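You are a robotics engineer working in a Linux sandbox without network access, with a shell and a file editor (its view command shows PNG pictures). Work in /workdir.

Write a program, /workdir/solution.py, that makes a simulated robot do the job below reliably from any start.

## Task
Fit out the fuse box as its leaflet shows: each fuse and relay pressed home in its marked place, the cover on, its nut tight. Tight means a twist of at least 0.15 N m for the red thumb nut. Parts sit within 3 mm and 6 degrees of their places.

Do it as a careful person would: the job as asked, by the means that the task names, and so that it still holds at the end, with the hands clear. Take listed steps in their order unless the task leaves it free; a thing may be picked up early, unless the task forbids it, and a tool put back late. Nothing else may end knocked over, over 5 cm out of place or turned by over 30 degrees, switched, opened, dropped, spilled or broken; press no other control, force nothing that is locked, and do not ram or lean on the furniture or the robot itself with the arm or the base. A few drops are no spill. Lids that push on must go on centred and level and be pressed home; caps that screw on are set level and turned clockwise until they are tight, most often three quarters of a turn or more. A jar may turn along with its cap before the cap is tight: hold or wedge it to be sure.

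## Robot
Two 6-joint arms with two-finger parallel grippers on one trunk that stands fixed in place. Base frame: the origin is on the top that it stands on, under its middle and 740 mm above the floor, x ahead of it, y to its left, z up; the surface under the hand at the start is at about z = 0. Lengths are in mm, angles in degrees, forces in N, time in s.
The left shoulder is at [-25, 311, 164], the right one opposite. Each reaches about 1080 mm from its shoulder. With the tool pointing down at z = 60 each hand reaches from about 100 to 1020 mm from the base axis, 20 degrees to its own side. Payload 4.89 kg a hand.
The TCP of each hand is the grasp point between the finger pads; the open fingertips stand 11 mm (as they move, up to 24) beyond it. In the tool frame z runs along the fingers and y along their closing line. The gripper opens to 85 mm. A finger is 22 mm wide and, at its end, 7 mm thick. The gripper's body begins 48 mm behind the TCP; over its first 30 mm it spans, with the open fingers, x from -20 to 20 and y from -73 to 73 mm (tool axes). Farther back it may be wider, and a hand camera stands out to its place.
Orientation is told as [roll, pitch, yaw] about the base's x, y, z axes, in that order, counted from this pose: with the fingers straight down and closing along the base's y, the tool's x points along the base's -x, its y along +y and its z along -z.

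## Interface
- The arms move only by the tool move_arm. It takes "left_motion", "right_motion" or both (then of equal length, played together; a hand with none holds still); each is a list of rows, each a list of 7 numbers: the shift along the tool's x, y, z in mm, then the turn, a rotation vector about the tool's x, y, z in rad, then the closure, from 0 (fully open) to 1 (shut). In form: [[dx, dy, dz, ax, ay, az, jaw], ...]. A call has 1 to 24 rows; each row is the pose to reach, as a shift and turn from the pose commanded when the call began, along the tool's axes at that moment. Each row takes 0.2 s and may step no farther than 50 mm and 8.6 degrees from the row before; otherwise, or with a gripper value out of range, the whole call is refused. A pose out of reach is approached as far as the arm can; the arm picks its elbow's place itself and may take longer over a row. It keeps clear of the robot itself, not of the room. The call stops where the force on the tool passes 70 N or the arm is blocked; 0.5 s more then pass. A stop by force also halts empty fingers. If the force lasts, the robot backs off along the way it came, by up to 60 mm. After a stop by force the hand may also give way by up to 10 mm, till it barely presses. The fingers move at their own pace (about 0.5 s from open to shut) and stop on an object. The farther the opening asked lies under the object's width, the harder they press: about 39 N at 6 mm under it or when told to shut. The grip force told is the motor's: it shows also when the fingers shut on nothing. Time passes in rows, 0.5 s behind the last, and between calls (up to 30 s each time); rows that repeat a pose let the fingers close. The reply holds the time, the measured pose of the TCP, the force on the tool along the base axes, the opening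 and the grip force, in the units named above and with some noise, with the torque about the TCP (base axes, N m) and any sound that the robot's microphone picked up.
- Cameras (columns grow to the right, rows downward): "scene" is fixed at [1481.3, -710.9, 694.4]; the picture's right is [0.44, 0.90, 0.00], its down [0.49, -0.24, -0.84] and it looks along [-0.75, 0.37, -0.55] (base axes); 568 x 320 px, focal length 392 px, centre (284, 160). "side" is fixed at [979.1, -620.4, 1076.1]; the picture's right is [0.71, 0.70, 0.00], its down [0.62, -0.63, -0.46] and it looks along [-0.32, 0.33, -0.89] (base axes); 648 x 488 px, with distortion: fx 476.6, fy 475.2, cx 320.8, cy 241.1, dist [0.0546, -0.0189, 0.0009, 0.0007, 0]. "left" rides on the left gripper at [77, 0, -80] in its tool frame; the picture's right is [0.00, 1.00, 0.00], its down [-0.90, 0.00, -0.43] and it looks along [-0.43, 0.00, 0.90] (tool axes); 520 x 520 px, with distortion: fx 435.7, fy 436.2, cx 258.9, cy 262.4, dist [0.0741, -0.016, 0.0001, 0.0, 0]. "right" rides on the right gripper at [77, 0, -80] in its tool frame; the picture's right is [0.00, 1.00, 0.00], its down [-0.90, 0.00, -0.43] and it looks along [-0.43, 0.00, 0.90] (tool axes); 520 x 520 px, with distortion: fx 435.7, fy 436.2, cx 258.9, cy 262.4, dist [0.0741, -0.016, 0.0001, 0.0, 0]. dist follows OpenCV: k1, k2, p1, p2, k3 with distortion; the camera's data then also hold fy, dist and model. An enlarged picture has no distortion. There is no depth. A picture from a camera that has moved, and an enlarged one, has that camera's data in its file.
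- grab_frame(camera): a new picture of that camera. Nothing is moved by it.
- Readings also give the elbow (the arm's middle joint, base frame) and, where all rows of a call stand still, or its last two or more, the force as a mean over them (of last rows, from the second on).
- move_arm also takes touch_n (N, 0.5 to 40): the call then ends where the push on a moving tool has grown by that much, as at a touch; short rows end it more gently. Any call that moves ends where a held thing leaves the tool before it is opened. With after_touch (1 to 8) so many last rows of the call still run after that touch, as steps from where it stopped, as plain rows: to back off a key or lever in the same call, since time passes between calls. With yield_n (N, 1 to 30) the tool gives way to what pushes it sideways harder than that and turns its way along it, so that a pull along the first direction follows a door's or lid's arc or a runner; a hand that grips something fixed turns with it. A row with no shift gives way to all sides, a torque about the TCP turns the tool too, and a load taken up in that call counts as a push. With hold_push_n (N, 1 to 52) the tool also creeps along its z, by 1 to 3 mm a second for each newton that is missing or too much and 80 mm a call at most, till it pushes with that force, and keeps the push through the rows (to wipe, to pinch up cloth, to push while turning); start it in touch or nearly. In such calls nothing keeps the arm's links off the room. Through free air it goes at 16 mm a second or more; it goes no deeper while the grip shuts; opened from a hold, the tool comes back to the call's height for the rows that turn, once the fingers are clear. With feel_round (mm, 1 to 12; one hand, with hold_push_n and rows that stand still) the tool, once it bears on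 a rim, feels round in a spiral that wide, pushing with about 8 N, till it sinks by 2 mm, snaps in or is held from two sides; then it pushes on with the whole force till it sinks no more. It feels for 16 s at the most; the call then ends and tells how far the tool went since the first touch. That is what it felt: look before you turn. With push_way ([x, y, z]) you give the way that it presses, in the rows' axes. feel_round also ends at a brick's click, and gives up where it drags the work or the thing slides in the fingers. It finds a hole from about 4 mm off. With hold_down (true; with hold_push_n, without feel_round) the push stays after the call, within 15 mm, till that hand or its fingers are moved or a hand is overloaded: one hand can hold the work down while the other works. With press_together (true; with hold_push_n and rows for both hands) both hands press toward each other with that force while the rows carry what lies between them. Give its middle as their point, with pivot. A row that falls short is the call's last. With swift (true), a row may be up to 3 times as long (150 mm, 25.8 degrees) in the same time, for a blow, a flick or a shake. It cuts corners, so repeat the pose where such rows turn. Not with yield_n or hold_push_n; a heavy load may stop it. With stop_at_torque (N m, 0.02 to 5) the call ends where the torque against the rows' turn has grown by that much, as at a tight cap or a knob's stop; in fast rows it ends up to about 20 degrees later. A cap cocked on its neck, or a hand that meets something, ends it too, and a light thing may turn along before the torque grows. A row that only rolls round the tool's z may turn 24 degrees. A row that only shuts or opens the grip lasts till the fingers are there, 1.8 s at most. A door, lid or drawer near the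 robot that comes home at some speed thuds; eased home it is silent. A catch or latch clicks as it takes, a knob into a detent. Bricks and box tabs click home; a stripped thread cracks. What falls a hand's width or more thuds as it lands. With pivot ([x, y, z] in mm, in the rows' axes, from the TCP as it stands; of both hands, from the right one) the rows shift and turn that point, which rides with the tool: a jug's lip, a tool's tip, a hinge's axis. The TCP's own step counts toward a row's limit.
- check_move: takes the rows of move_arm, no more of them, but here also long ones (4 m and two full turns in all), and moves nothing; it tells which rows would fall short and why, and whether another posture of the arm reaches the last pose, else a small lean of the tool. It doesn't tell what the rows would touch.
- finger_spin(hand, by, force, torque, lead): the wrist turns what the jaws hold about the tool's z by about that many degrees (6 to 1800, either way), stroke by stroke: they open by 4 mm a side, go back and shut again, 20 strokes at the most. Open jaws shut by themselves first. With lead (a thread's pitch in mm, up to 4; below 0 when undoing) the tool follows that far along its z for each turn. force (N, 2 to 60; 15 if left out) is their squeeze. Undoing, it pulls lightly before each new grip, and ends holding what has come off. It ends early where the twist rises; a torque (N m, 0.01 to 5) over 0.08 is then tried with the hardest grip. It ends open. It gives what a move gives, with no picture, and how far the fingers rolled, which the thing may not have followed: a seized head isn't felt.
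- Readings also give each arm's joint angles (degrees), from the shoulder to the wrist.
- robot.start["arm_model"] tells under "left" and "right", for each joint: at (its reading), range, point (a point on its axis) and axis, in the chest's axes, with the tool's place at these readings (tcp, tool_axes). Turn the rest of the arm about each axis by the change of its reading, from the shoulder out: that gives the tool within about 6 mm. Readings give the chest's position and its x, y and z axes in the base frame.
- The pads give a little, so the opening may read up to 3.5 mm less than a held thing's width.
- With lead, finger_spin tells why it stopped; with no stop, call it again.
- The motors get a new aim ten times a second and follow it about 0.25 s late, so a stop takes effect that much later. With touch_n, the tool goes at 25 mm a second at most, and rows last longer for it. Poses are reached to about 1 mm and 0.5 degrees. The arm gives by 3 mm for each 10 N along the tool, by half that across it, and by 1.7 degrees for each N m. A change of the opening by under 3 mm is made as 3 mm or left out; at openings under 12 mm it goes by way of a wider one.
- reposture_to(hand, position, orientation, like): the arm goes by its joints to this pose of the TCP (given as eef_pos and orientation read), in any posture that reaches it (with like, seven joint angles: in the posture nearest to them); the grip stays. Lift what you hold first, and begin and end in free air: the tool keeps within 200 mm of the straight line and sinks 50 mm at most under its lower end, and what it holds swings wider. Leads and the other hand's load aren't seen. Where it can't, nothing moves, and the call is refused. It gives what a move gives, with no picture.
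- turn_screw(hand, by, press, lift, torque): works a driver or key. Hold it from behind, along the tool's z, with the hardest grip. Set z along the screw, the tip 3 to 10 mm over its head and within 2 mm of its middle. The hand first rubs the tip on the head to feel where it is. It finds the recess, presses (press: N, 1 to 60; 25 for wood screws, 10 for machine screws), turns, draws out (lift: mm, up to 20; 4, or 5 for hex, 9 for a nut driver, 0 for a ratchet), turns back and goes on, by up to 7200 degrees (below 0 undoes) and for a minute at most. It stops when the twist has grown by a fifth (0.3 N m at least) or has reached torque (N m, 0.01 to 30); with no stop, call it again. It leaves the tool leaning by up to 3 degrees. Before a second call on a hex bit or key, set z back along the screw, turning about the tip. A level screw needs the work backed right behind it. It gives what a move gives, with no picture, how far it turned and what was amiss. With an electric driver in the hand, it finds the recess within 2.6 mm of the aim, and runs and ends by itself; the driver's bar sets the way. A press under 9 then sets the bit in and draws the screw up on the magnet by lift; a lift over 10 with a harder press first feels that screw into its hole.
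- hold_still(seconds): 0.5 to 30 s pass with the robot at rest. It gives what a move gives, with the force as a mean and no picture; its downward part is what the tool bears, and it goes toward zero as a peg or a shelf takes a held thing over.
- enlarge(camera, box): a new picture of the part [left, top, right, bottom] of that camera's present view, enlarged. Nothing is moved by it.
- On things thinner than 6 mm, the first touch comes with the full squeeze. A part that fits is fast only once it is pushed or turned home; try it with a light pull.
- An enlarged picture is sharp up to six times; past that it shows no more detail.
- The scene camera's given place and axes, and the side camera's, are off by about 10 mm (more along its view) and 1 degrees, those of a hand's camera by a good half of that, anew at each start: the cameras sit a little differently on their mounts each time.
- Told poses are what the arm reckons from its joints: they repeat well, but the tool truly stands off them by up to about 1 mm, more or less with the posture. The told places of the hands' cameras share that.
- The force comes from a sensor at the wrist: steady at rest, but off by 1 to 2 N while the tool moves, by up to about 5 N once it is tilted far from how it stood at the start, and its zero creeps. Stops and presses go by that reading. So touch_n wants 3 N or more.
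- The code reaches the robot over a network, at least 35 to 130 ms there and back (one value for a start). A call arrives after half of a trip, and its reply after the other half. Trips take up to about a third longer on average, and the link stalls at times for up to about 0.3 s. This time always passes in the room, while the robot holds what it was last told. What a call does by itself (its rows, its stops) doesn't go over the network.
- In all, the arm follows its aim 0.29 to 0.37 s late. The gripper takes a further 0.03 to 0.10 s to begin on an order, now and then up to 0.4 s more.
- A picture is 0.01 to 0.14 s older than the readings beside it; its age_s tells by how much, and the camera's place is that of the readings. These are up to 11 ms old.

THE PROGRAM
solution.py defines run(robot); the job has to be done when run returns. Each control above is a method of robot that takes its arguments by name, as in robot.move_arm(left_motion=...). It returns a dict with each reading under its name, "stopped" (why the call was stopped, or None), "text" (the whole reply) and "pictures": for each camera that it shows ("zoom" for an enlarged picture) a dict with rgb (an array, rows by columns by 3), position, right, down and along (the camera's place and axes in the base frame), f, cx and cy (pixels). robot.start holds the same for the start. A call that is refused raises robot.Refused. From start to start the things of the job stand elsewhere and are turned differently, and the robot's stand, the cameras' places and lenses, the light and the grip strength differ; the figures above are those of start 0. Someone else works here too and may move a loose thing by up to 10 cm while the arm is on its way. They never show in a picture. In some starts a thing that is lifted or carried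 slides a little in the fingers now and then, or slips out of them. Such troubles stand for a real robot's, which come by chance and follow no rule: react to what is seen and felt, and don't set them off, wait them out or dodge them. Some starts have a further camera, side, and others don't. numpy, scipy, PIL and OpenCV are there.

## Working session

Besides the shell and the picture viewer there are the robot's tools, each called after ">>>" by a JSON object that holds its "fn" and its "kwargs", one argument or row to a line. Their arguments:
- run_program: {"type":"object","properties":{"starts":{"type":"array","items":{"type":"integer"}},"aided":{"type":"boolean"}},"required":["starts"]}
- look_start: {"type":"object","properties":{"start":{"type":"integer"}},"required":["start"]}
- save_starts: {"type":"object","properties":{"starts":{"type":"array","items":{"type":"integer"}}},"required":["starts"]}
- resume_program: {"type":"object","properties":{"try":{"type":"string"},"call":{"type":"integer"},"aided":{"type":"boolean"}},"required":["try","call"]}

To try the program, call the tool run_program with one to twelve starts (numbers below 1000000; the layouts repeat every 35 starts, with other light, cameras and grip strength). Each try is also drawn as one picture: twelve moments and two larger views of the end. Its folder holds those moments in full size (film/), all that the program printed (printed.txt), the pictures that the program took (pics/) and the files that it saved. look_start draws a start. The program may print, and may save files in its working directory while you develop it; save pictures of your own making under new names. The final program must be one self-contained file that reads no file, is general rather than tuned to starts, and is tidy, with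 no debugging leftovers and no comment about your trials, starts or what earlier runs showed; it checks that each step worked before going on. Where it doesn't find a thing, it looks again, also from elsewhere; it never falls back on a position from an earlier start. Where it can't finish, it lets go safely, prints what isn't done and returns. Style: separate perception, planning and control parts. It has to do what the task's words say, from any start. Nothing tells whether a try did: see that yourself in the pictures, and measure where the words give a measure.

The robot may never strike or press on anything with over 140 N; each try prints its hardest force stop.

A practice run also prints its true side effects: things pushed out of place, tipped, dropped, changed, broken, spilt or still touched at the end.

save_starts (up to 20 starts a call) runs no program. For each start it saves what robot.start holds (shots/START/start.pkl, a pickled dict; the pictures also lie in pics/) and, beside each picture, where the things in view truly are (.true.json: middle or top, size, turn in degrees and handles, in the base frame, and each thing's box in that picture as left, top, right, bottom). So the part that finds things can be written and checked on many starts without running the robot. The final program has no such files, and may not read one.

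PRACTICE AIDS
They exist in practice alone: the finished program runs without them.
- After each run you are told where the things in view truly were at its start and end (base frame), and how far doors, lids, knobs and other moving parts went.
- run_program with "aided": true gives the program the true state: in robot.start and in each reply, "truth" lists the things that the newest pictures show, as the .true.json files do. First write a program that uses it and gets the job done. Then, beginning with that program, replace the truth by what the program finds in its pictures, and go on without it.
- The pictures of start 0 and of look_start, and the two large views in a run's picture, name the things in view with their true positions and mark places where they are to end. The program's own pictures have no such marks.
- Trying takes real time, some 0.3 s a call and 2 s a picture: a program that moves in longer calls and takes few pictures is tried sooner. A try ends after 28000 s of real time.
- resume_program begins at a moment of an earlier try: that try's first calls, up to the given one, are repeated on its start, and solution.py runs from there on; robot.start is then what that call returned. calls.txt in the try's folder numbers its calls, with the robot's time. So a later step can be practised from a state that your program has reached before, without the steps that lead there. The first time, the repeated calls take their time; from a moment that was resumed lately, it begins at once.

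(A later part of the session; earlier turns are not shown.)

View /workdir/runs/039_start906/film.png

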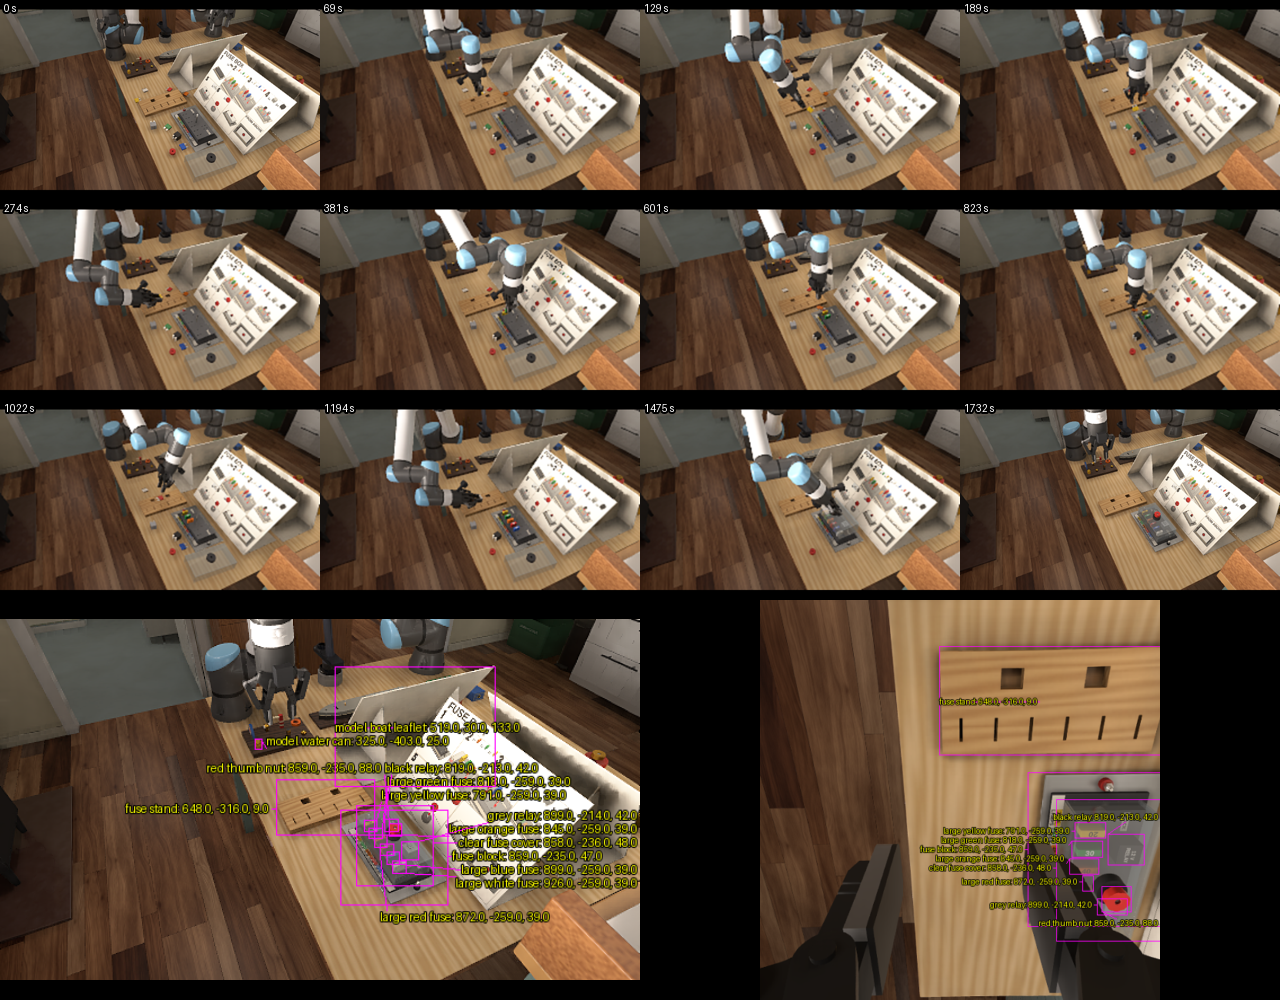

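View /tmp/sheet_906.png

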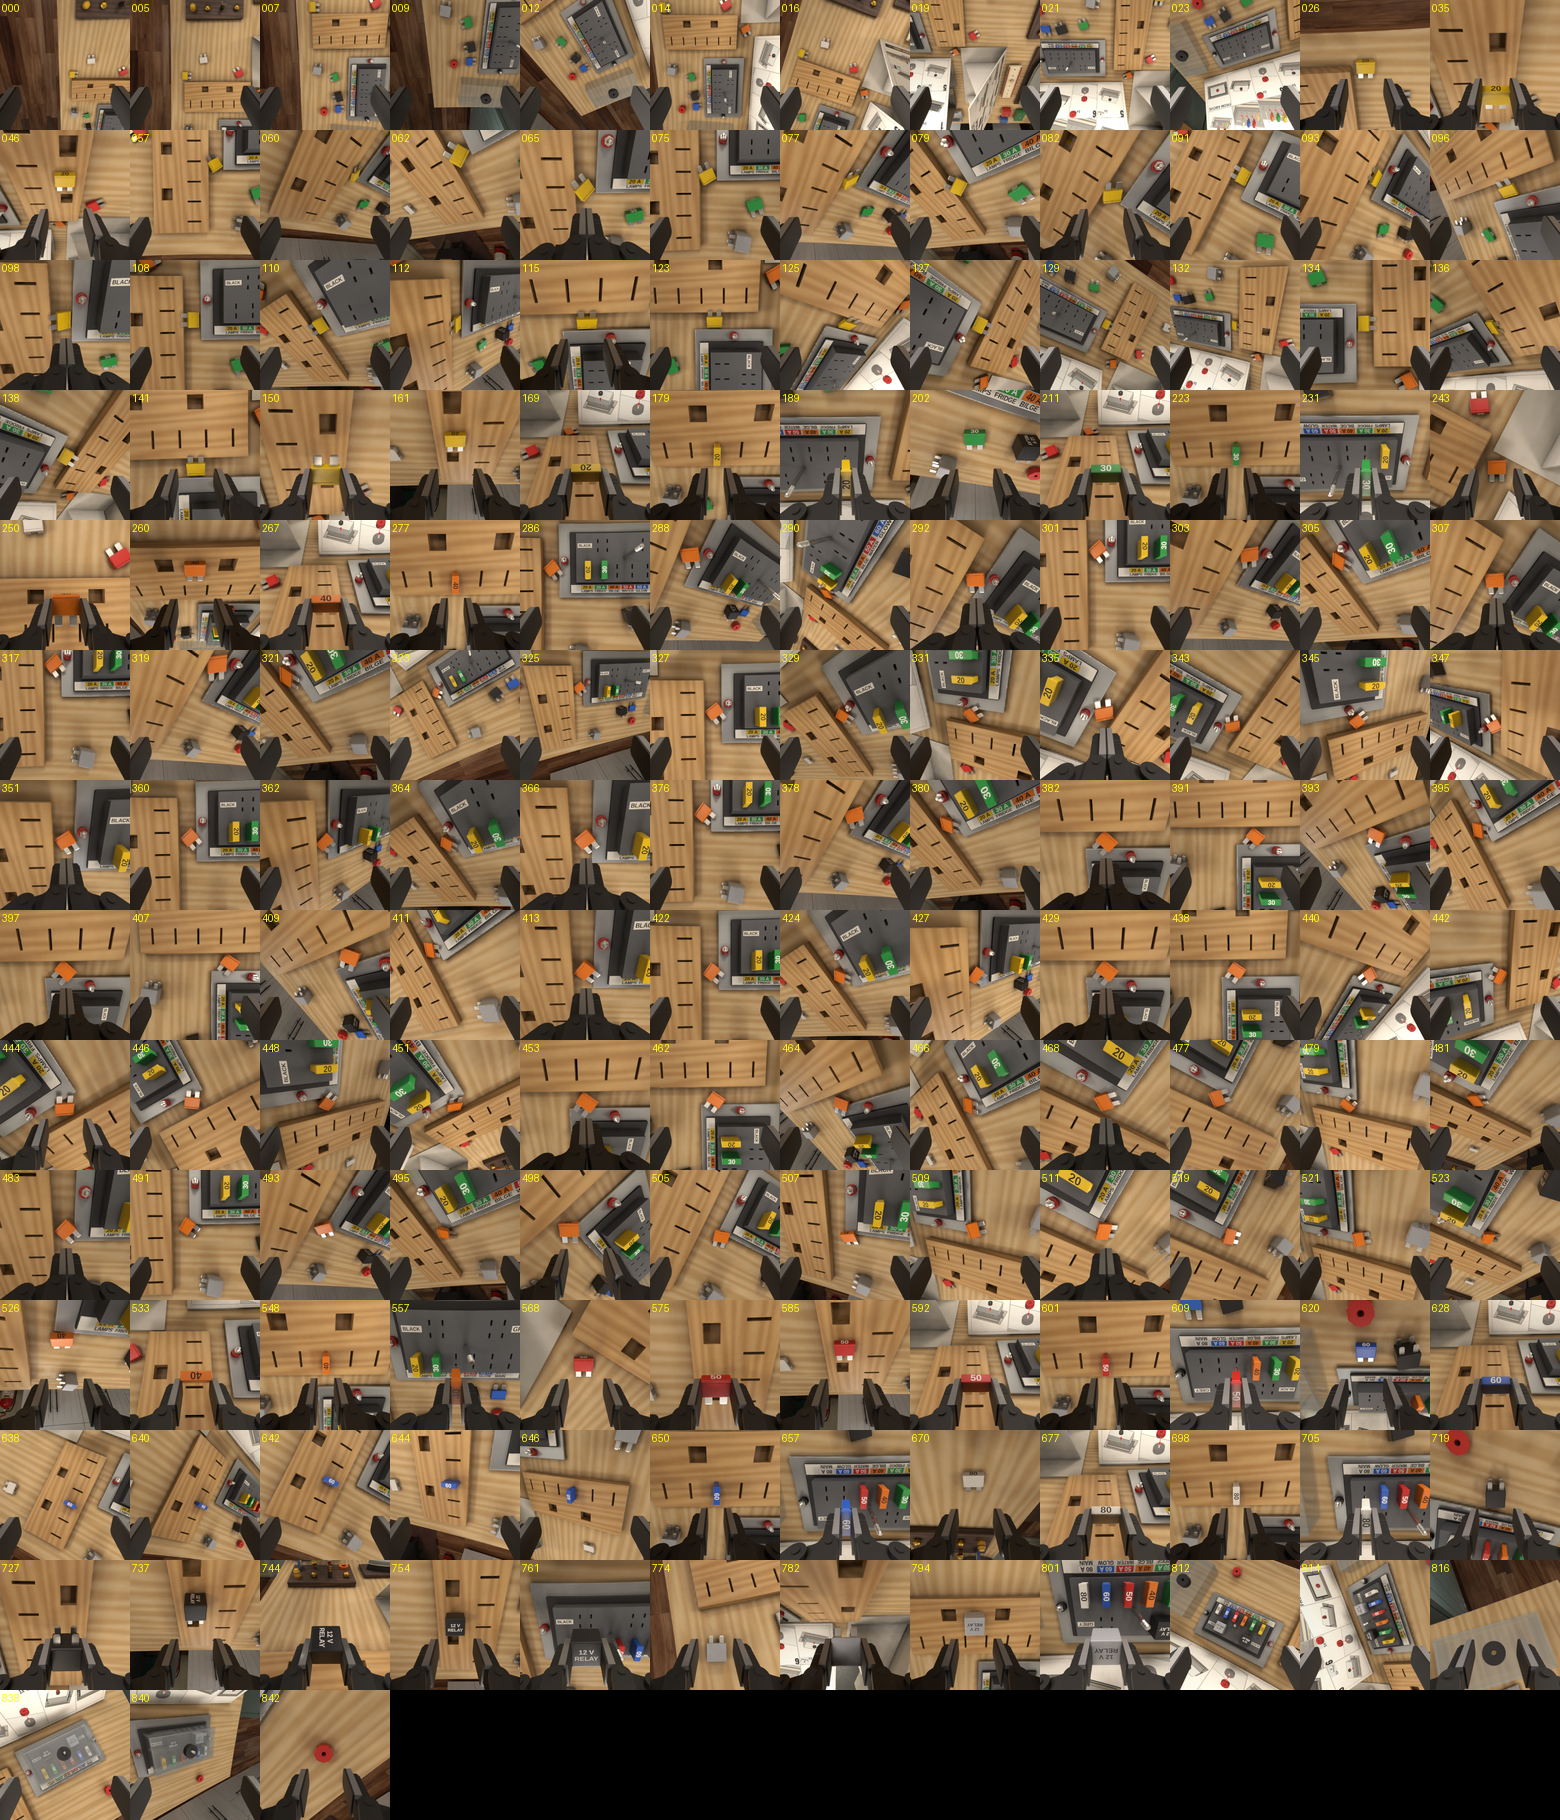

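View /tmp/sheet_12.png

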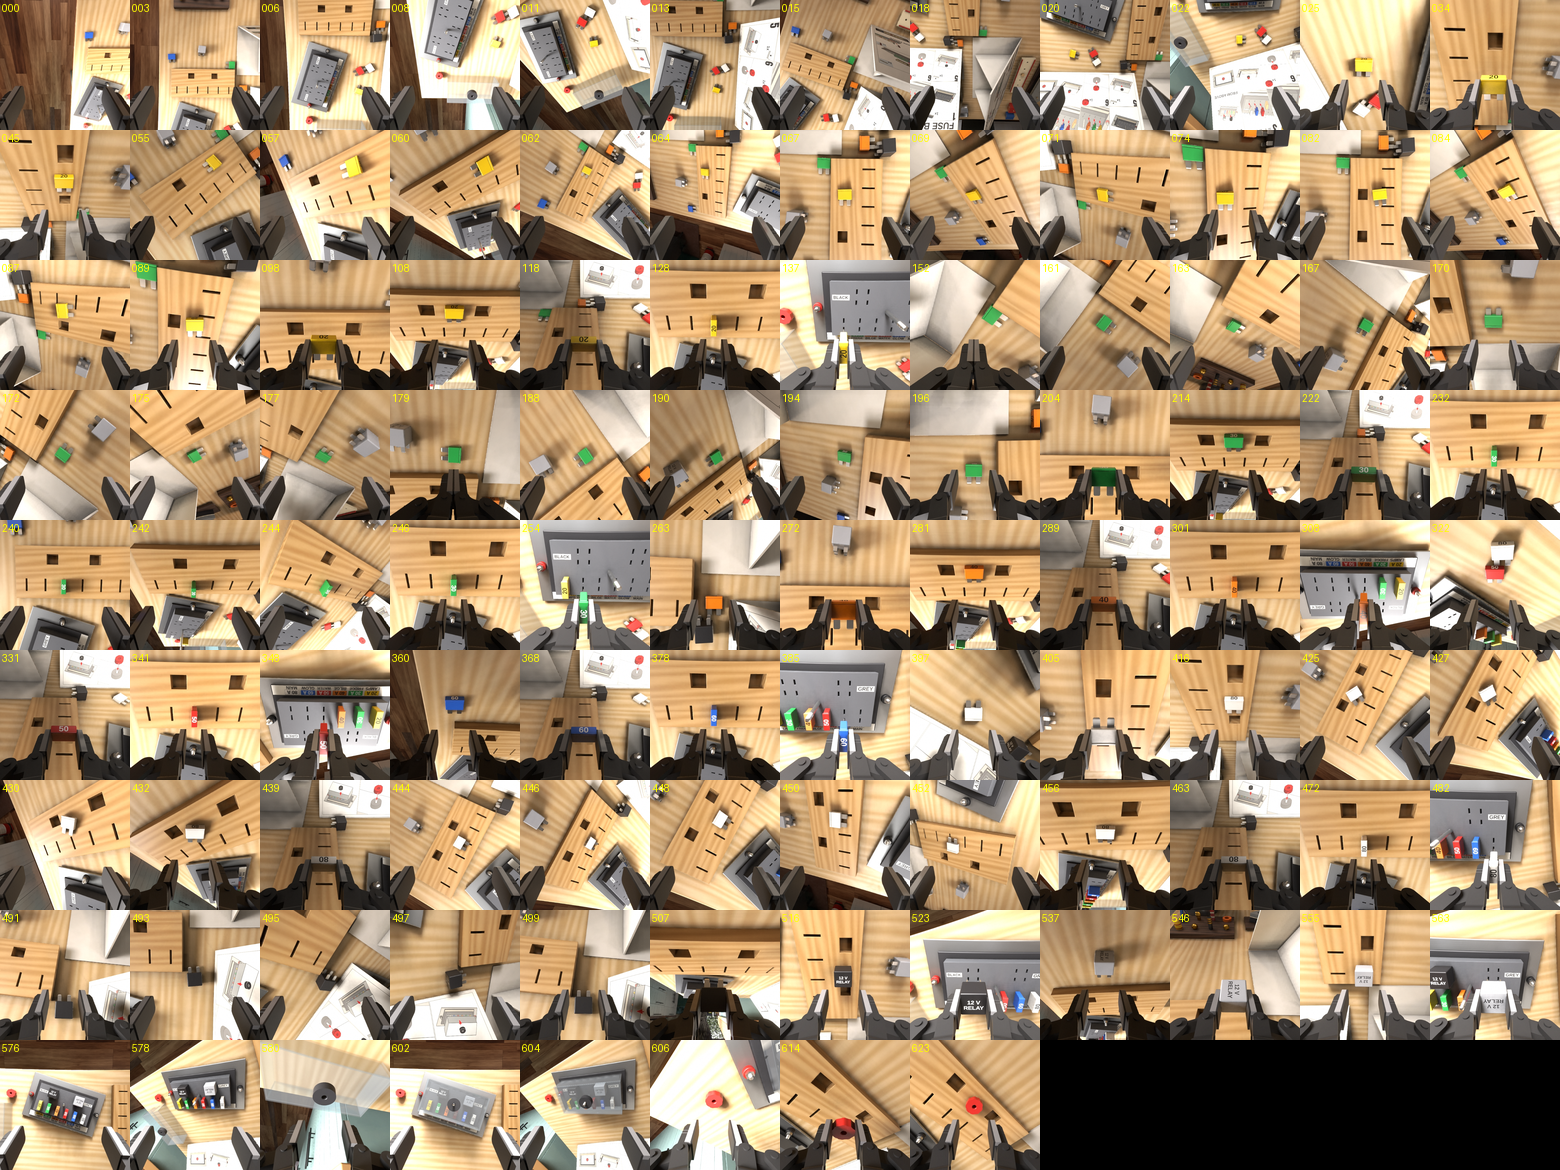

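```bash
cd /workdir && sed -n '1745,2323p' solution.py
```

```text
# in the fingers, so heights are judged with that much allowance.

SAG = 6.0
NUT_TORQUE = 0.25                 # N m; the task asks for 0.15 at least


def approach(arm, target, height, tolerance=0.4):
    """Comes down to that height over the target, feeling the way, and lines up with it."""
    drop = arm.aim[2, 3] - target[2, 3] - height
    if drop > 1:
        arm.travel([glide(arm.aim, raised(target, height + drop))])
        if arm.lower(drop, careful=0, touch=6.0):
            raise Setback("something is in the way")
    arm.settle(raised(target, height), tolerance)


def touch_down(arm, target, height, tolerance=0.4):
    """Comes down on the target from that height until the hand or the part bears; gives the height at which it does."""
    approach(arm, target, height, tolerance)
    if not arm.lower(height + 9):
        raise Setback("there is nothing under it")
    return arm.height_over(target)


def close_on(arm, hold, frame):
    """Goes down round the part and shuts the fingers on it."""
    grasp = frame @ hold.tool
    arm.settle(raised(grasp, PICK_HOVER / 2), 0.7)
    touched = arm.lower(PICK_HOVER / 2, careful=10)
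    if arm.height_over(grasp) > 3:
        raise Setback("the fingers met something on the way down")
    if touched:
        arm.shift(1.2 * Z)
    arm.grip(0)
    if abs(arm.gap - hold.width) > 3.5:
        arm.grip(hold.width + PLAY)
        raise Setback("the fingers didn't close on it")
    arm.hold = hold._replace(tool=hold.tool @ pose((inv(grasp) @ arm.tool)[:3, 3] * (1, 0, 1)))


def lift_off(arm):
    if arm.shift(15 * Z, step=5, touch_n=12):
        arm.let_go()
        raise Slip("it is stuck")


def slide_over(arm, target, shift):
    """Draws a part over the table under the shut fingertips."""
    touch_down(arm, target, 15, 1.0)
    path = [arm.aim] * 3 + [pose(share * shift) @ arm.aim for share in spread(0, 1, 4 / norm(shift))]
    arm.press(5, path + path[-1:])


def set_down(arm, target):
    touch_down(arm, target, SAG + 3, 0.8)
    arm.shift(0.8 * Z)


def stand_up(arm, target, along, sagging):
    """Sets a fuse's blades into a slot that runs `along`, feeling for it mostly the way the fuse may have sagged."""
    across = np.cross(Z, along) * np.copysign(1, np.cross(Z, along) @ sagging)
    for offset in (0 * Z, 1.5 * across, -1.5 * across, 3 * sagging, 4.5 * sagging,
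                   2 * along, -2 * along, 6 * sagging, -3 * across):
        if touch_down(arm, pose(-offset * (1, 1, 0)) @ target, BLADE_LENGTH + SAG, 0.5) < SAG + 1.5:
            arm.shift(0.8 * Z)
            return
    raise Setback("its blades didn't find the stand's slot")


def plug_in(arm, target):
    """Pushes a fuse or a relay into its slots; tells whether it snapped home."""
    arm.listen()
    first = touch_down(arm, target, BLADE_LENGTH + SAG + 2)
    arm.press(26, feel_round=4)
    last = arm.height_over(target)
    if "snap" in arm.listen() and last < SAG + 1:
        return True
    if last > max(first - 5, 3):
        raise Setback("its blades didn't find their slots")
    return False


def press_home(arm, target):
    """Presses on the head of a fuse or a relay that stands in its slots."""
    touch_down(arm, target, BLADE_LENGTH + 3, 0.8)
    arm.press(35)
    if abs(arm.height_over(target)) > 2.5:
        raise Setback("it doesn't go home")


def close_cover(arm, target):
    """Lets the cover down over the stud and round the deck, and presses it home."""
    def bears_high():
        return arm.height_over(target) > SAG + 4

    touch_down(arm, target, STUD_TOP - COVER_TOP + SAG + 4)
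    if bears_high():
        arm.press(12, feel_round=4)
    if not bears_high():
        arm.press(20)
    if bears_high():
        raise Setback("it didn't go down over the block")


def set_nut(arm, target):
    """Sets the nut over the stud's end, where it rests on the thread."""
    touch_down(arm, target, NUT_TURNS * THREAD_PITCH + SAG + 9)
    if "sank" not in arm.press(6, feel_round=3) and abs(arm.height_over(target) - NUT_TURNS * THREAD_PITCH) > 2:
        raise Setback("it didn't go over the stud")


def run_down(arm, target):
    """Turns the nut until it holds against the torque, and does so again for a fresh grip.
    Gives the angle turned, and what is amiss if it doesn't hold."""
    turned, held = 0.0, False
    approach(arm, target, 0)
    for _ in range(7):
        arm.rise_to(target[2, 3])         # the fingers follow the thread, but mustn't get down to the cover's knob
        rolled, stopped = arm.spin(720, NUT_TORQUE)
        turned += rolled
        if stopped and "rose to the torque" not in stopped:
            return turned, stopped
        if stopped and held and rolled < 20:
            return turned, ""
        held = bool(stopped)
    return turned, "it doesn't come tight"


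# ======================================================================
# Control: looking about
# ======================================================================

WORK_AREA = ((200, -650), (1250, 100))
LOOKOUT_HEIGHT = 330.0
LOOKOUTS = [((560, -400, 330), (0, 25, 0)), ((740, -400, 310), (0, 15, 0)), ((850, -400, 290), (0, 0, 0)),
            ((830, -280, 310), (0, 0, -30)), ((720, -270, 320), (0, 12, 0)), ((560, -270, 330), (0, 20, 20)),
            ((560, -330, 340), (0, -15, 90)), ((740, -330, 330), (0, 0, 90)), ((860, -330, 320), (0, -10, 70))]


class Scout:
    """Takes the hand camera to where it can see things, and keeps the bench up to date."""

    def __init__(self, arm, bench):
        self.arm, self.bench = arm, bench
        self.disputed = set()         # things that the last look didn't show where expected

    def go(self, target):
        """Takes the hand to a pose by a free route; tells whether it got there."""
        arm = self.arm
        legs = Room(self.bench.solids()).route(arm.aim, target, max(arm.gap, arm.opening), arm.load)
        return legs is not None and arm.travel(legs)

    def overview(self, number=0):
        """Pictures of the whole work area from high up; each round is taken from somewhat different places."""
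        views = []
        for place, angles in LOOKOUTS:
            lookout = within_reach(tool_pose(place, np.add(angles, (0, 0, (0, 35, -35)[number % 3]))))
            if self.arm.travel([glide(self.arm.aim, lookout)]) if self.bench.outline is None else self.go(lookout):
                views.append(self.arm.picture())
        return views

    def look_at(self, point, distance, count=2):
        """Pictures of a point from different sides; one that is burnt out there is made up for by another."""
        arm, views, clear = self.arm, [], 0
        if not arm.hold:
            arm.opening = FULL_GAP
        tools, eyes, costs = look_poses(Room(self.bench.solids()), point, distance, max(arm.gap, arm.opening), arm.load)
        while clear < count and len(views) < 2 * count and np.isfinite(costs).any():
            best = np.argmin(costs + wrist_travel(arm.aim, tools) / 100)
            costs[best] = np.inf
            if self.go(tools[best]):
                views.append(arm.picture())
                clear += clarity_at(views[-1], point) > 0.5
                costs += 3 * ramp(angle_between(unit(eyes - point), unit(eyes[best] - point)), 40, 10)
        return views

    def survey(self):
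        """Finds the fixtures, the obstacles and the parts."""
        arm, bench, views = self.arm, self.bench, []
        arm.rise_to(LOOKOUT_HEIGHT)
        for number in range(3):
            views += self.overview(number)
            block = find_block(views, arm.camera)
            stand = None if block is None else find_stand(views)
            if stand is not None:
                break
        else:
            raise Setback("the fuse block or the stand is nowhere to be seen")
        bench.fixtures = {"block": block, "stand": stand}
        table = TableMap(views, WORK_AREA)
        bench.outline = table.outline()
        bench.scenery = [solid for frame in table.easels(bench.solids()[1:], SHOULDER) for solid in EASEL.at(frame)]
        bench.scenery.append(FAR_SIDE)
        bench.places = {name: sighting.frame for name, sighting in find_parts(PARTS, views, bench, WORK_AREA).items()}
        bench.scenery += table.clutter(bench.solids()[1:])
        for part in PARTS:
            if part.name not in bench.places:
                self.search(part)

    # ---- the block and the stand

    def locate(self, fixture):
        """Finds a fixture afresh, first from nearby, then from high up; gives the pictures."""
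        bench, views = self.bench, []
        for number in range(4):
            last = bench.fixtures[fixture]
            views += self.overview(number - 1) if number else self.look_at(self.ground_under(last[:3, 3]), 280)
            if not views:
                continue
            frame = refind_stand(views, last) if fixture == "stand" else refind_block(views, last, bench.seated)
            if frame is not None:
                bench.fixtures[fixture] = frame
                bench.doubted.discard(fixture)
                return views
        raise Setback(f"the {fixture} is nowhere to be seen")

    def check(self, fixture):
        """Looks whether a fixture's slots are where expected, as far as they can be seen from where the hand is."""
        bench = self.bench
        frame, pattern = bench.fixtures[fixture], STAND_SLOTS if fixture == "stand" else free_slots(bench.seated)
        if len(pattern.points) < 4:
            return True
        view = self.arm.picture()
        due = slots_in_sight(view, pattern, frame, bench.solids())
        match = match_pattern(view, pattern, frame)
        count = len(match.points) if match and drift(match, frame) < 5 else 0
        if count >= 6:
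            bench.fixtures[fixture] = locate_pattern([match])
        return self.accept(fixture, due < 4 or count >= due / 2)

    def review(self, parts):
        """Looks the block over; a part that isn't plainly home counts as merely standing in its place."""
        bench = self.bench
        views = self.locate("block")
        for part in [part for part in parts if part in bench.seated]:
            seat = bench.fixtures["block"] @ part.seat
            if not is_home(part, seat, views, bench.solids(part)[1:]):
                bench.seated.remove(part)
                bench.places[part.name] = seat

    def accept(self, name, seen):
        """A thing that isn't seen has to be searched for; once a search bears it out, a poor look doesn't count."""
        accepted = seen or name in self.disputed
        self.disputed = self.disputed - {name} if accepted else self.disputed | {name}
        return accepted

    # ---- the loose parts

    def confirm(self, part):
        """Looks at the part from where the hand is and brings its pose up to date; tells whether it is still there."""
        expected = self.bench.places[part.name]
        sighting = refit_part(part, expected, self.arm.picture(), self.bench.solids(part)[1:])
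        distance, angle = difference(expected @ part.shape.body.frame, sighting.frame @ part.shape.body.frame)
        seen = sighting.rating > least_rating(part) and distance < 6 and angle < 15
        if seen:
            self.bench.places[part.name] = sighting.frame
        return self.accept(part.name, seen)

    def search(self, part, near=None):
        """Looks for a part, first round where it last was, then all over the table; tells whether it was found."""
        views = []
        if near is not None:
            if self.inspect(part, near):
                return True
            views += self.look_at(self.ground_under(near), 380)
            if views and self.follow_up(part, views, (near[:2] - 170, near[:2] + 170)):
                return True
        for number in range(3):
            views += self.overview(number)
            if number == 2:           # with nothing better found, what was doubted gets another chance
                self.bench.empty_grips.clear()
            if views and self.follow_up(part, views, WORK_AREA):
                return True
        return False

    def follow_up(self, part, views, region):
        """Takes a close look at each thing in the pictures that could be the part."""
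        stand = refind_stand(views, self.bench.fixtures["stand"])
        if stand is not None and difference(stand, self.bench.fixtures["stand"])[0] > 4:
            self.bench.fixtures["stand"] = stand
        return any(self.inspect(part, part.shape.middle_at(sighting.frame), views)
                   for sighting in sightings_of(part, views, self.bench, region)[:3]
                   if sighting.rating > least_rating(part) - 0.2)

    def inspect(self, part, point, distant=()):
        """Looks closely for the part round a point. Distant pictures help out if the close ones are burnt out."""
        views = self.look_at(self.ground_under(point), 300 if part is LID else 230, 3)
        if views and sum(clarity_at(view, point) > 0.5 for view in views) < 2:
            views += distant
        missing = [other for other in PARTS if other not in self.bench.seated and other.name not in self.bench.places]
        region = point[:2] - 60, point[:2] + 60
        sighting = find_parts(missing, views, self.bench, region).get(part.name) if views else None
        if sighting:
            self.bench.places[part.name] = sighting.frame
        return sighting is not None

    def ground_under(self, point):
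        return np.array([*point[:2], min(Solids(self.bench.solids()).height(point[None])[0], STUD_TOP)])


# ======================================================================
# The job
# ======================================================================

STEPS_A_PART = 36
TIME_ALLOWED = 2700.0             # s, after which no further step is begun
MISHAPS = (Setback, ValueError, IndexError)       # the last two where a picture or a pose leaves nothing to work on


class Errand:
    """Brings one part home, in as many steps as it takes."""

    def __init__(self, part, scout):
        self.part, self.scout, self.arm, self.bench = part, scout, scout.arm, scout.bench
        self.last_seen = None         # the point round which to look once the part has been lost sight of
        self.picked_at = None         # the tool's pose when it last took the part up
        self.clear_height = 0.0       # from which the hand last came down
        self.missed_grasps, self.missed_goals = [], []
        self.turned = 0.0             # how far the nut has been run down
        self.trouble = "it is nowhere to be seen"

    @property
    def place(self):
        return self.bench.places.get(self.part.name)

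    def run(self):
        """Takes step after step until the part is home or has to be given up; ends with the hand empty and raised."""
        for _ in range(STEPS_A_PART):
            if not self.attempt(self.step) or self.part in self.bench.seated or self.arm.time > TIME_ALLOWED:
                break
        for action in (self.put_back, self.put_down):
            if self.arm.hold:
                self.attempt(action)
        self.attempt(self.back_off)
        if self.place is None and self.last_seen is not None and self.part not in self.bench.seated:
            self.attempt(lambda: self.scout.inspect(self.part, self.last_seen))      # so that it is kept clear of

    def attempt(self, action):
        """Runs one action; tells whether it is worth going on. After a setback the part is looked for anew."""
        try:
            return action() is not False
        except MISHAPS as setback:
            self.trouble = str(setback)
            self.lose_sight(self.arm.tool[:3, 3] if isinstance(setback, Slip) else None)
            return True

    def lose_sight(self, point=None):
        if self.place is not None:
            self.last_seen = self.part.shape.middle_at(self.bench.places.pop(self.part.name))
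        if point is not None:
            self.last_seen = point

    def back_off(self):
        """Frees the fingers of anything that they shouldn't hold, and takes the hand back up."""
        arm = self.arm
        if not arm.hold and arm.opening == 0 and arm.gap > 1:
            arm.let_go()
        height, self.clear_height = self.clear_height, 0.0
        arm.rise_to(height)

    def step(self):
        """Does what is next; gives False if the part can't be found."""
        arm, bench, part = self.arm, self.bench, self.part
        self.back_off()
        if bench.doubted and not (arm.hold and part is LID):
            self.scout.locate(min(bench.doubted))
        elif arm.hold:
            self.deliver()
        elif self.place is None:
            return self.scout.search(part, self.last_seen)
        elif not self.is_in_seat():
            self.fetch()
        elif part is THUMB_NUT:
            self.tighten()
        else:
            self.press_in()

    def is_in_seat(self):
        """Whether the part stands in its own place on the block, where it only needs driving home."""
        offset = inv(self.bench.fixtures["block"] @ self.part.seat) @ self.place
        return self.part is not LID and norm(offset[:2, 3]) < 5.5 and offset[2, 3] < 8.5 and offset[2, 2] > 0.97

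    def hover(self, tool):
        if not self.scout.go(tool):
            raise Setback("the hand can't get there")
        self.clear_height = tool[2, 3]

    def note_home(self):
        self.bench.places.pop(self.part.name, None)
        self.bench.seated.append(self.part)

    # ---- taking the part up

    def fetch(self):
        """Takes the part up. One that can't be gripped where it is, or keeps being missed, is slid aside instead."""
        planner = Planner(self.bench, self.part)
        hold = planner.choose_grasp(self.arm.aim, RANKS, self.missed_grasps)
        slide = planner.choose_slide() if hold is None or len(self.missed_grasps) % 3 == 2 else None
        if slide:
            self.missed_grasps.append(slide[0])
            return self.slide(*slide)
        self.take(hold)
        self.picked_at, self.missed_goals, self.turned = self.arm.tool, [], 0.0
        self.lose_sight()
        lift_off(self.arm)
        self.missed_grasps = []

    def take(self, hold):
        """Goes over the part, has a last look at it and grips it."""
        if hold is None:
            raise Setback("there is no room to grip it")
        self.missed_grasps.append(self.place @ hold.tool)
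        self.arm.opening = hold.width + PLAY
        self.hover(raised(self.place @ hold.tool, PICK_HOVER))
        if not self.scout.confirm(self.part):
            self.missed_grasps.pop()
            raise Setback("it isn't where it was")
        if not Planner(self.bench, self.part).can_grasp(hold):
            raise Setback("there is no room to grip it")
        self.bench.empty_grips.append(self.part.shape.middle_at(self.place))      # until it is gripped
        close_on(self.arm, hold, self.place)
        self.bench.empty_grips.pop()

    def slide(self, tool, shift):
        """Slides a part that can't be gripped where it is into the open."""
        before = self.part.shape.middle_at(self.place)
        self.arm.opening = 0
        self.hover(raised(tool, PICK_HOVER))
        if not self.scout.confirm(self.part):
            raise Setback("it isn't where it was")
        slide_over(self.arm, pose(self.part.shape.middle_at(self.place) - before) @ tool, shift)
        self.lose_sight(before + shift)

    # ---- putting it down

    def deliver(self):
        """Takes the part to the best goal that hasn't failed too often."""
        arm, bench, part = self.arm, self.bench, self.part
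        planner, tries = Planner(bench, part), 1 if part is LID else 2
        goal = planner.choose_goal(arm.aim, arm.hold, [rank for rank in RANKS if self.missed_goals.count(rank) < tries])
        if goal is None:
            return self.put_back()
        self.hover(planner.hover_over(goal, arm.hold))
        bench.doubted.add(goal.fixture)           # until the part is down
        if self.scout.check(goal.fixture):
            self.missed_goals.append(goal.rank)
            place = bench.fixtures[goal.fixture] @ goal.place
            self.seat(place) if goal.rank == SEAT else self.park(place, goal)
            bench.doubted.discard(goal.fixture)

    def park(self, place, goal):
        """Leaves the part on the stand, to be taken again in a better way."""
        arm = self.arm
        if goal.in_slot:
            sagging = -place[:3, :3] @ (self.picked_at @ inv(arm.hold.tool))[2, :3]
            stand_up(arm, place @ arm.hold.tool, place[:3, 1], sagging)
        else:
            set_down(arm, place @ arm.hold.tool)
        arm.let_go()
        self.bench.places[self.part.name] = place
        self.bench.stopovers[self.part.name].append(place[:3, 3])

    def put_back(self):
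        """Lets the part down where it was taken from or, if it was stuck askew there, on the open table."""
        tool, hold = self.picked_at, self.arm.hold
        if is_askew(self.part, tool @ inv(hold.tool)):
            tool = Planner(self.bench, self.part).choose_clearing(tool, hold)
        self.scout.go(raised(tool, PICK_HOVER))
        self.put_down()

    def put_down(self):
        """Lets the part down gently on whatever is under the hand."""
        arm = self.arm
        self.clear_height = arm.tool[2, 3]
        arm.lower(arm.tool[2, 3], careful=0)
        arm.let_go()
        self.lose_sight(arm.tool[:3, 3])

    # ---- driving it home

    def seat(self, place):
        """Puts the part in its place. A nut, or a plug that didn't snap, is driven home in the next step."""
        arm, part = self.arm, self.part
        target, home = place @ arm.hold.tool, part is LID
        if part is THUMB_NUT:
            set_nut(arm, target)
            place = pose((arm.tool - target)[:3, 3] * (1, 1, 0)) @ place
        elif part is LID:
            close_cover(arm, target)
        else:
            home = self.plug(target)
        arm.let_go()
        self.bench.places[part.name] = place
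        if home:
            self.note_home()

    def plug(self, target):
        """A relay looks the same after a quarter turn but its blades don't, so one that won't go in is next turned."""
        arm = self.arm
        try:
            return plug_in(arm, target)
        except Setback:
            if arm.hold and self.part.kind == "relay":
                arm.hold = arm.hold._replace(tool=flat_pose(0, 0, 90) @ arm.hold.tool)
            raise

    def press_in(self):
        tool = Planner(self.bench, self.part).pressing_pose(self.bench.fixtures["block"] @ self.part.seat, 0 * Z)
        if tool is None:
            raise Setback("there is no room to press it")
        self.arm.opening = 0
        self.hover(raised(tool, PICK_HOVER))
        press_home(self.arm, tool)
        self.note_home()

    def tighten(self):
        """Runs the nut down until it is tight. One that binds before it can have reached the cover is backed off."""
        arm, tool = self.arm, Planner(self.bench, self.part).spinning_pose()
        arm.opening = NUT_WIDTH + PLAY + 3
        self.hover(raised(tool, PICK_HOVER / 2))
        turned, amiss = run_down(arm, tool)
        self.turned += turned
        if amiss:
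            raise Setback(amiss)
        if self.turned < 360 * (NUT_TURNS - 2):
            self.turned += arm.spin(-self.turned - 120, 2 * NUT_TORQUE)[0]
            arm.let_go()
            raise Setback("it binds on the thread")
        self.note_home()


class Job:
    """The leaflet's steps, in their order."""

    def __init__(self, robot):
        self.arm, self.bench = Arm(robot), Bench()
        self.scout = Scout(self.arm, self.bench)
        self.troubles = {}            # what last stood in the way, by the part's name

    def run(self):
        """Does as much as can be done, takes the hand clear, and says what is left."""
        for stage in (self.work, self.withdraw):
            try:
                stage()
            except MISHAPS as setback:
                print(f"Broken off: {setback}.")
        for part in PARTS:
            if part not in self.bench.seated:
                print(f"Not done: the {part.name} ({self.troubles.get(part.name, 'its turn never came')}).")

    def work(self):
        """The plugs and then the cover are each looked over, and put right, before the next step hides them."""
        self.arm.park_left_hand()
        self.scout.survey()
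        for steps in ([FUSES[:3], FUSES[3:], RELAYS], [[LID]]):
            for step in steps:
                self.fit(step)
            parts = sum(steps, [])
            self.scout.review(parts)
            if not self.fit(parts):
                return
        self.fit([THUMB_NUT])

    def fit(self, parts):
        """Brings home those of the parts that aren't, with a second go at each; tells whether all are."""
        for part in 2 * parts:
            if part not in self.bench.seated and self.arm.time < TIME_ALLOWED:
                errand = Errand(part, self.scout)
                errand.run()
                self.troubles[part.name] = errand.trouble
        return all(part in self.bench.seated for part in parts)

    def withdraw(self):
        if not self.scout.go(tool_pose((650, -420, LOOKOUT_HEIGHT), (0, 0, 0))):
            self.arm.rise_to(LOOKOUT_HEIGHT)


def run(robot):
    Job(robot).run()
```

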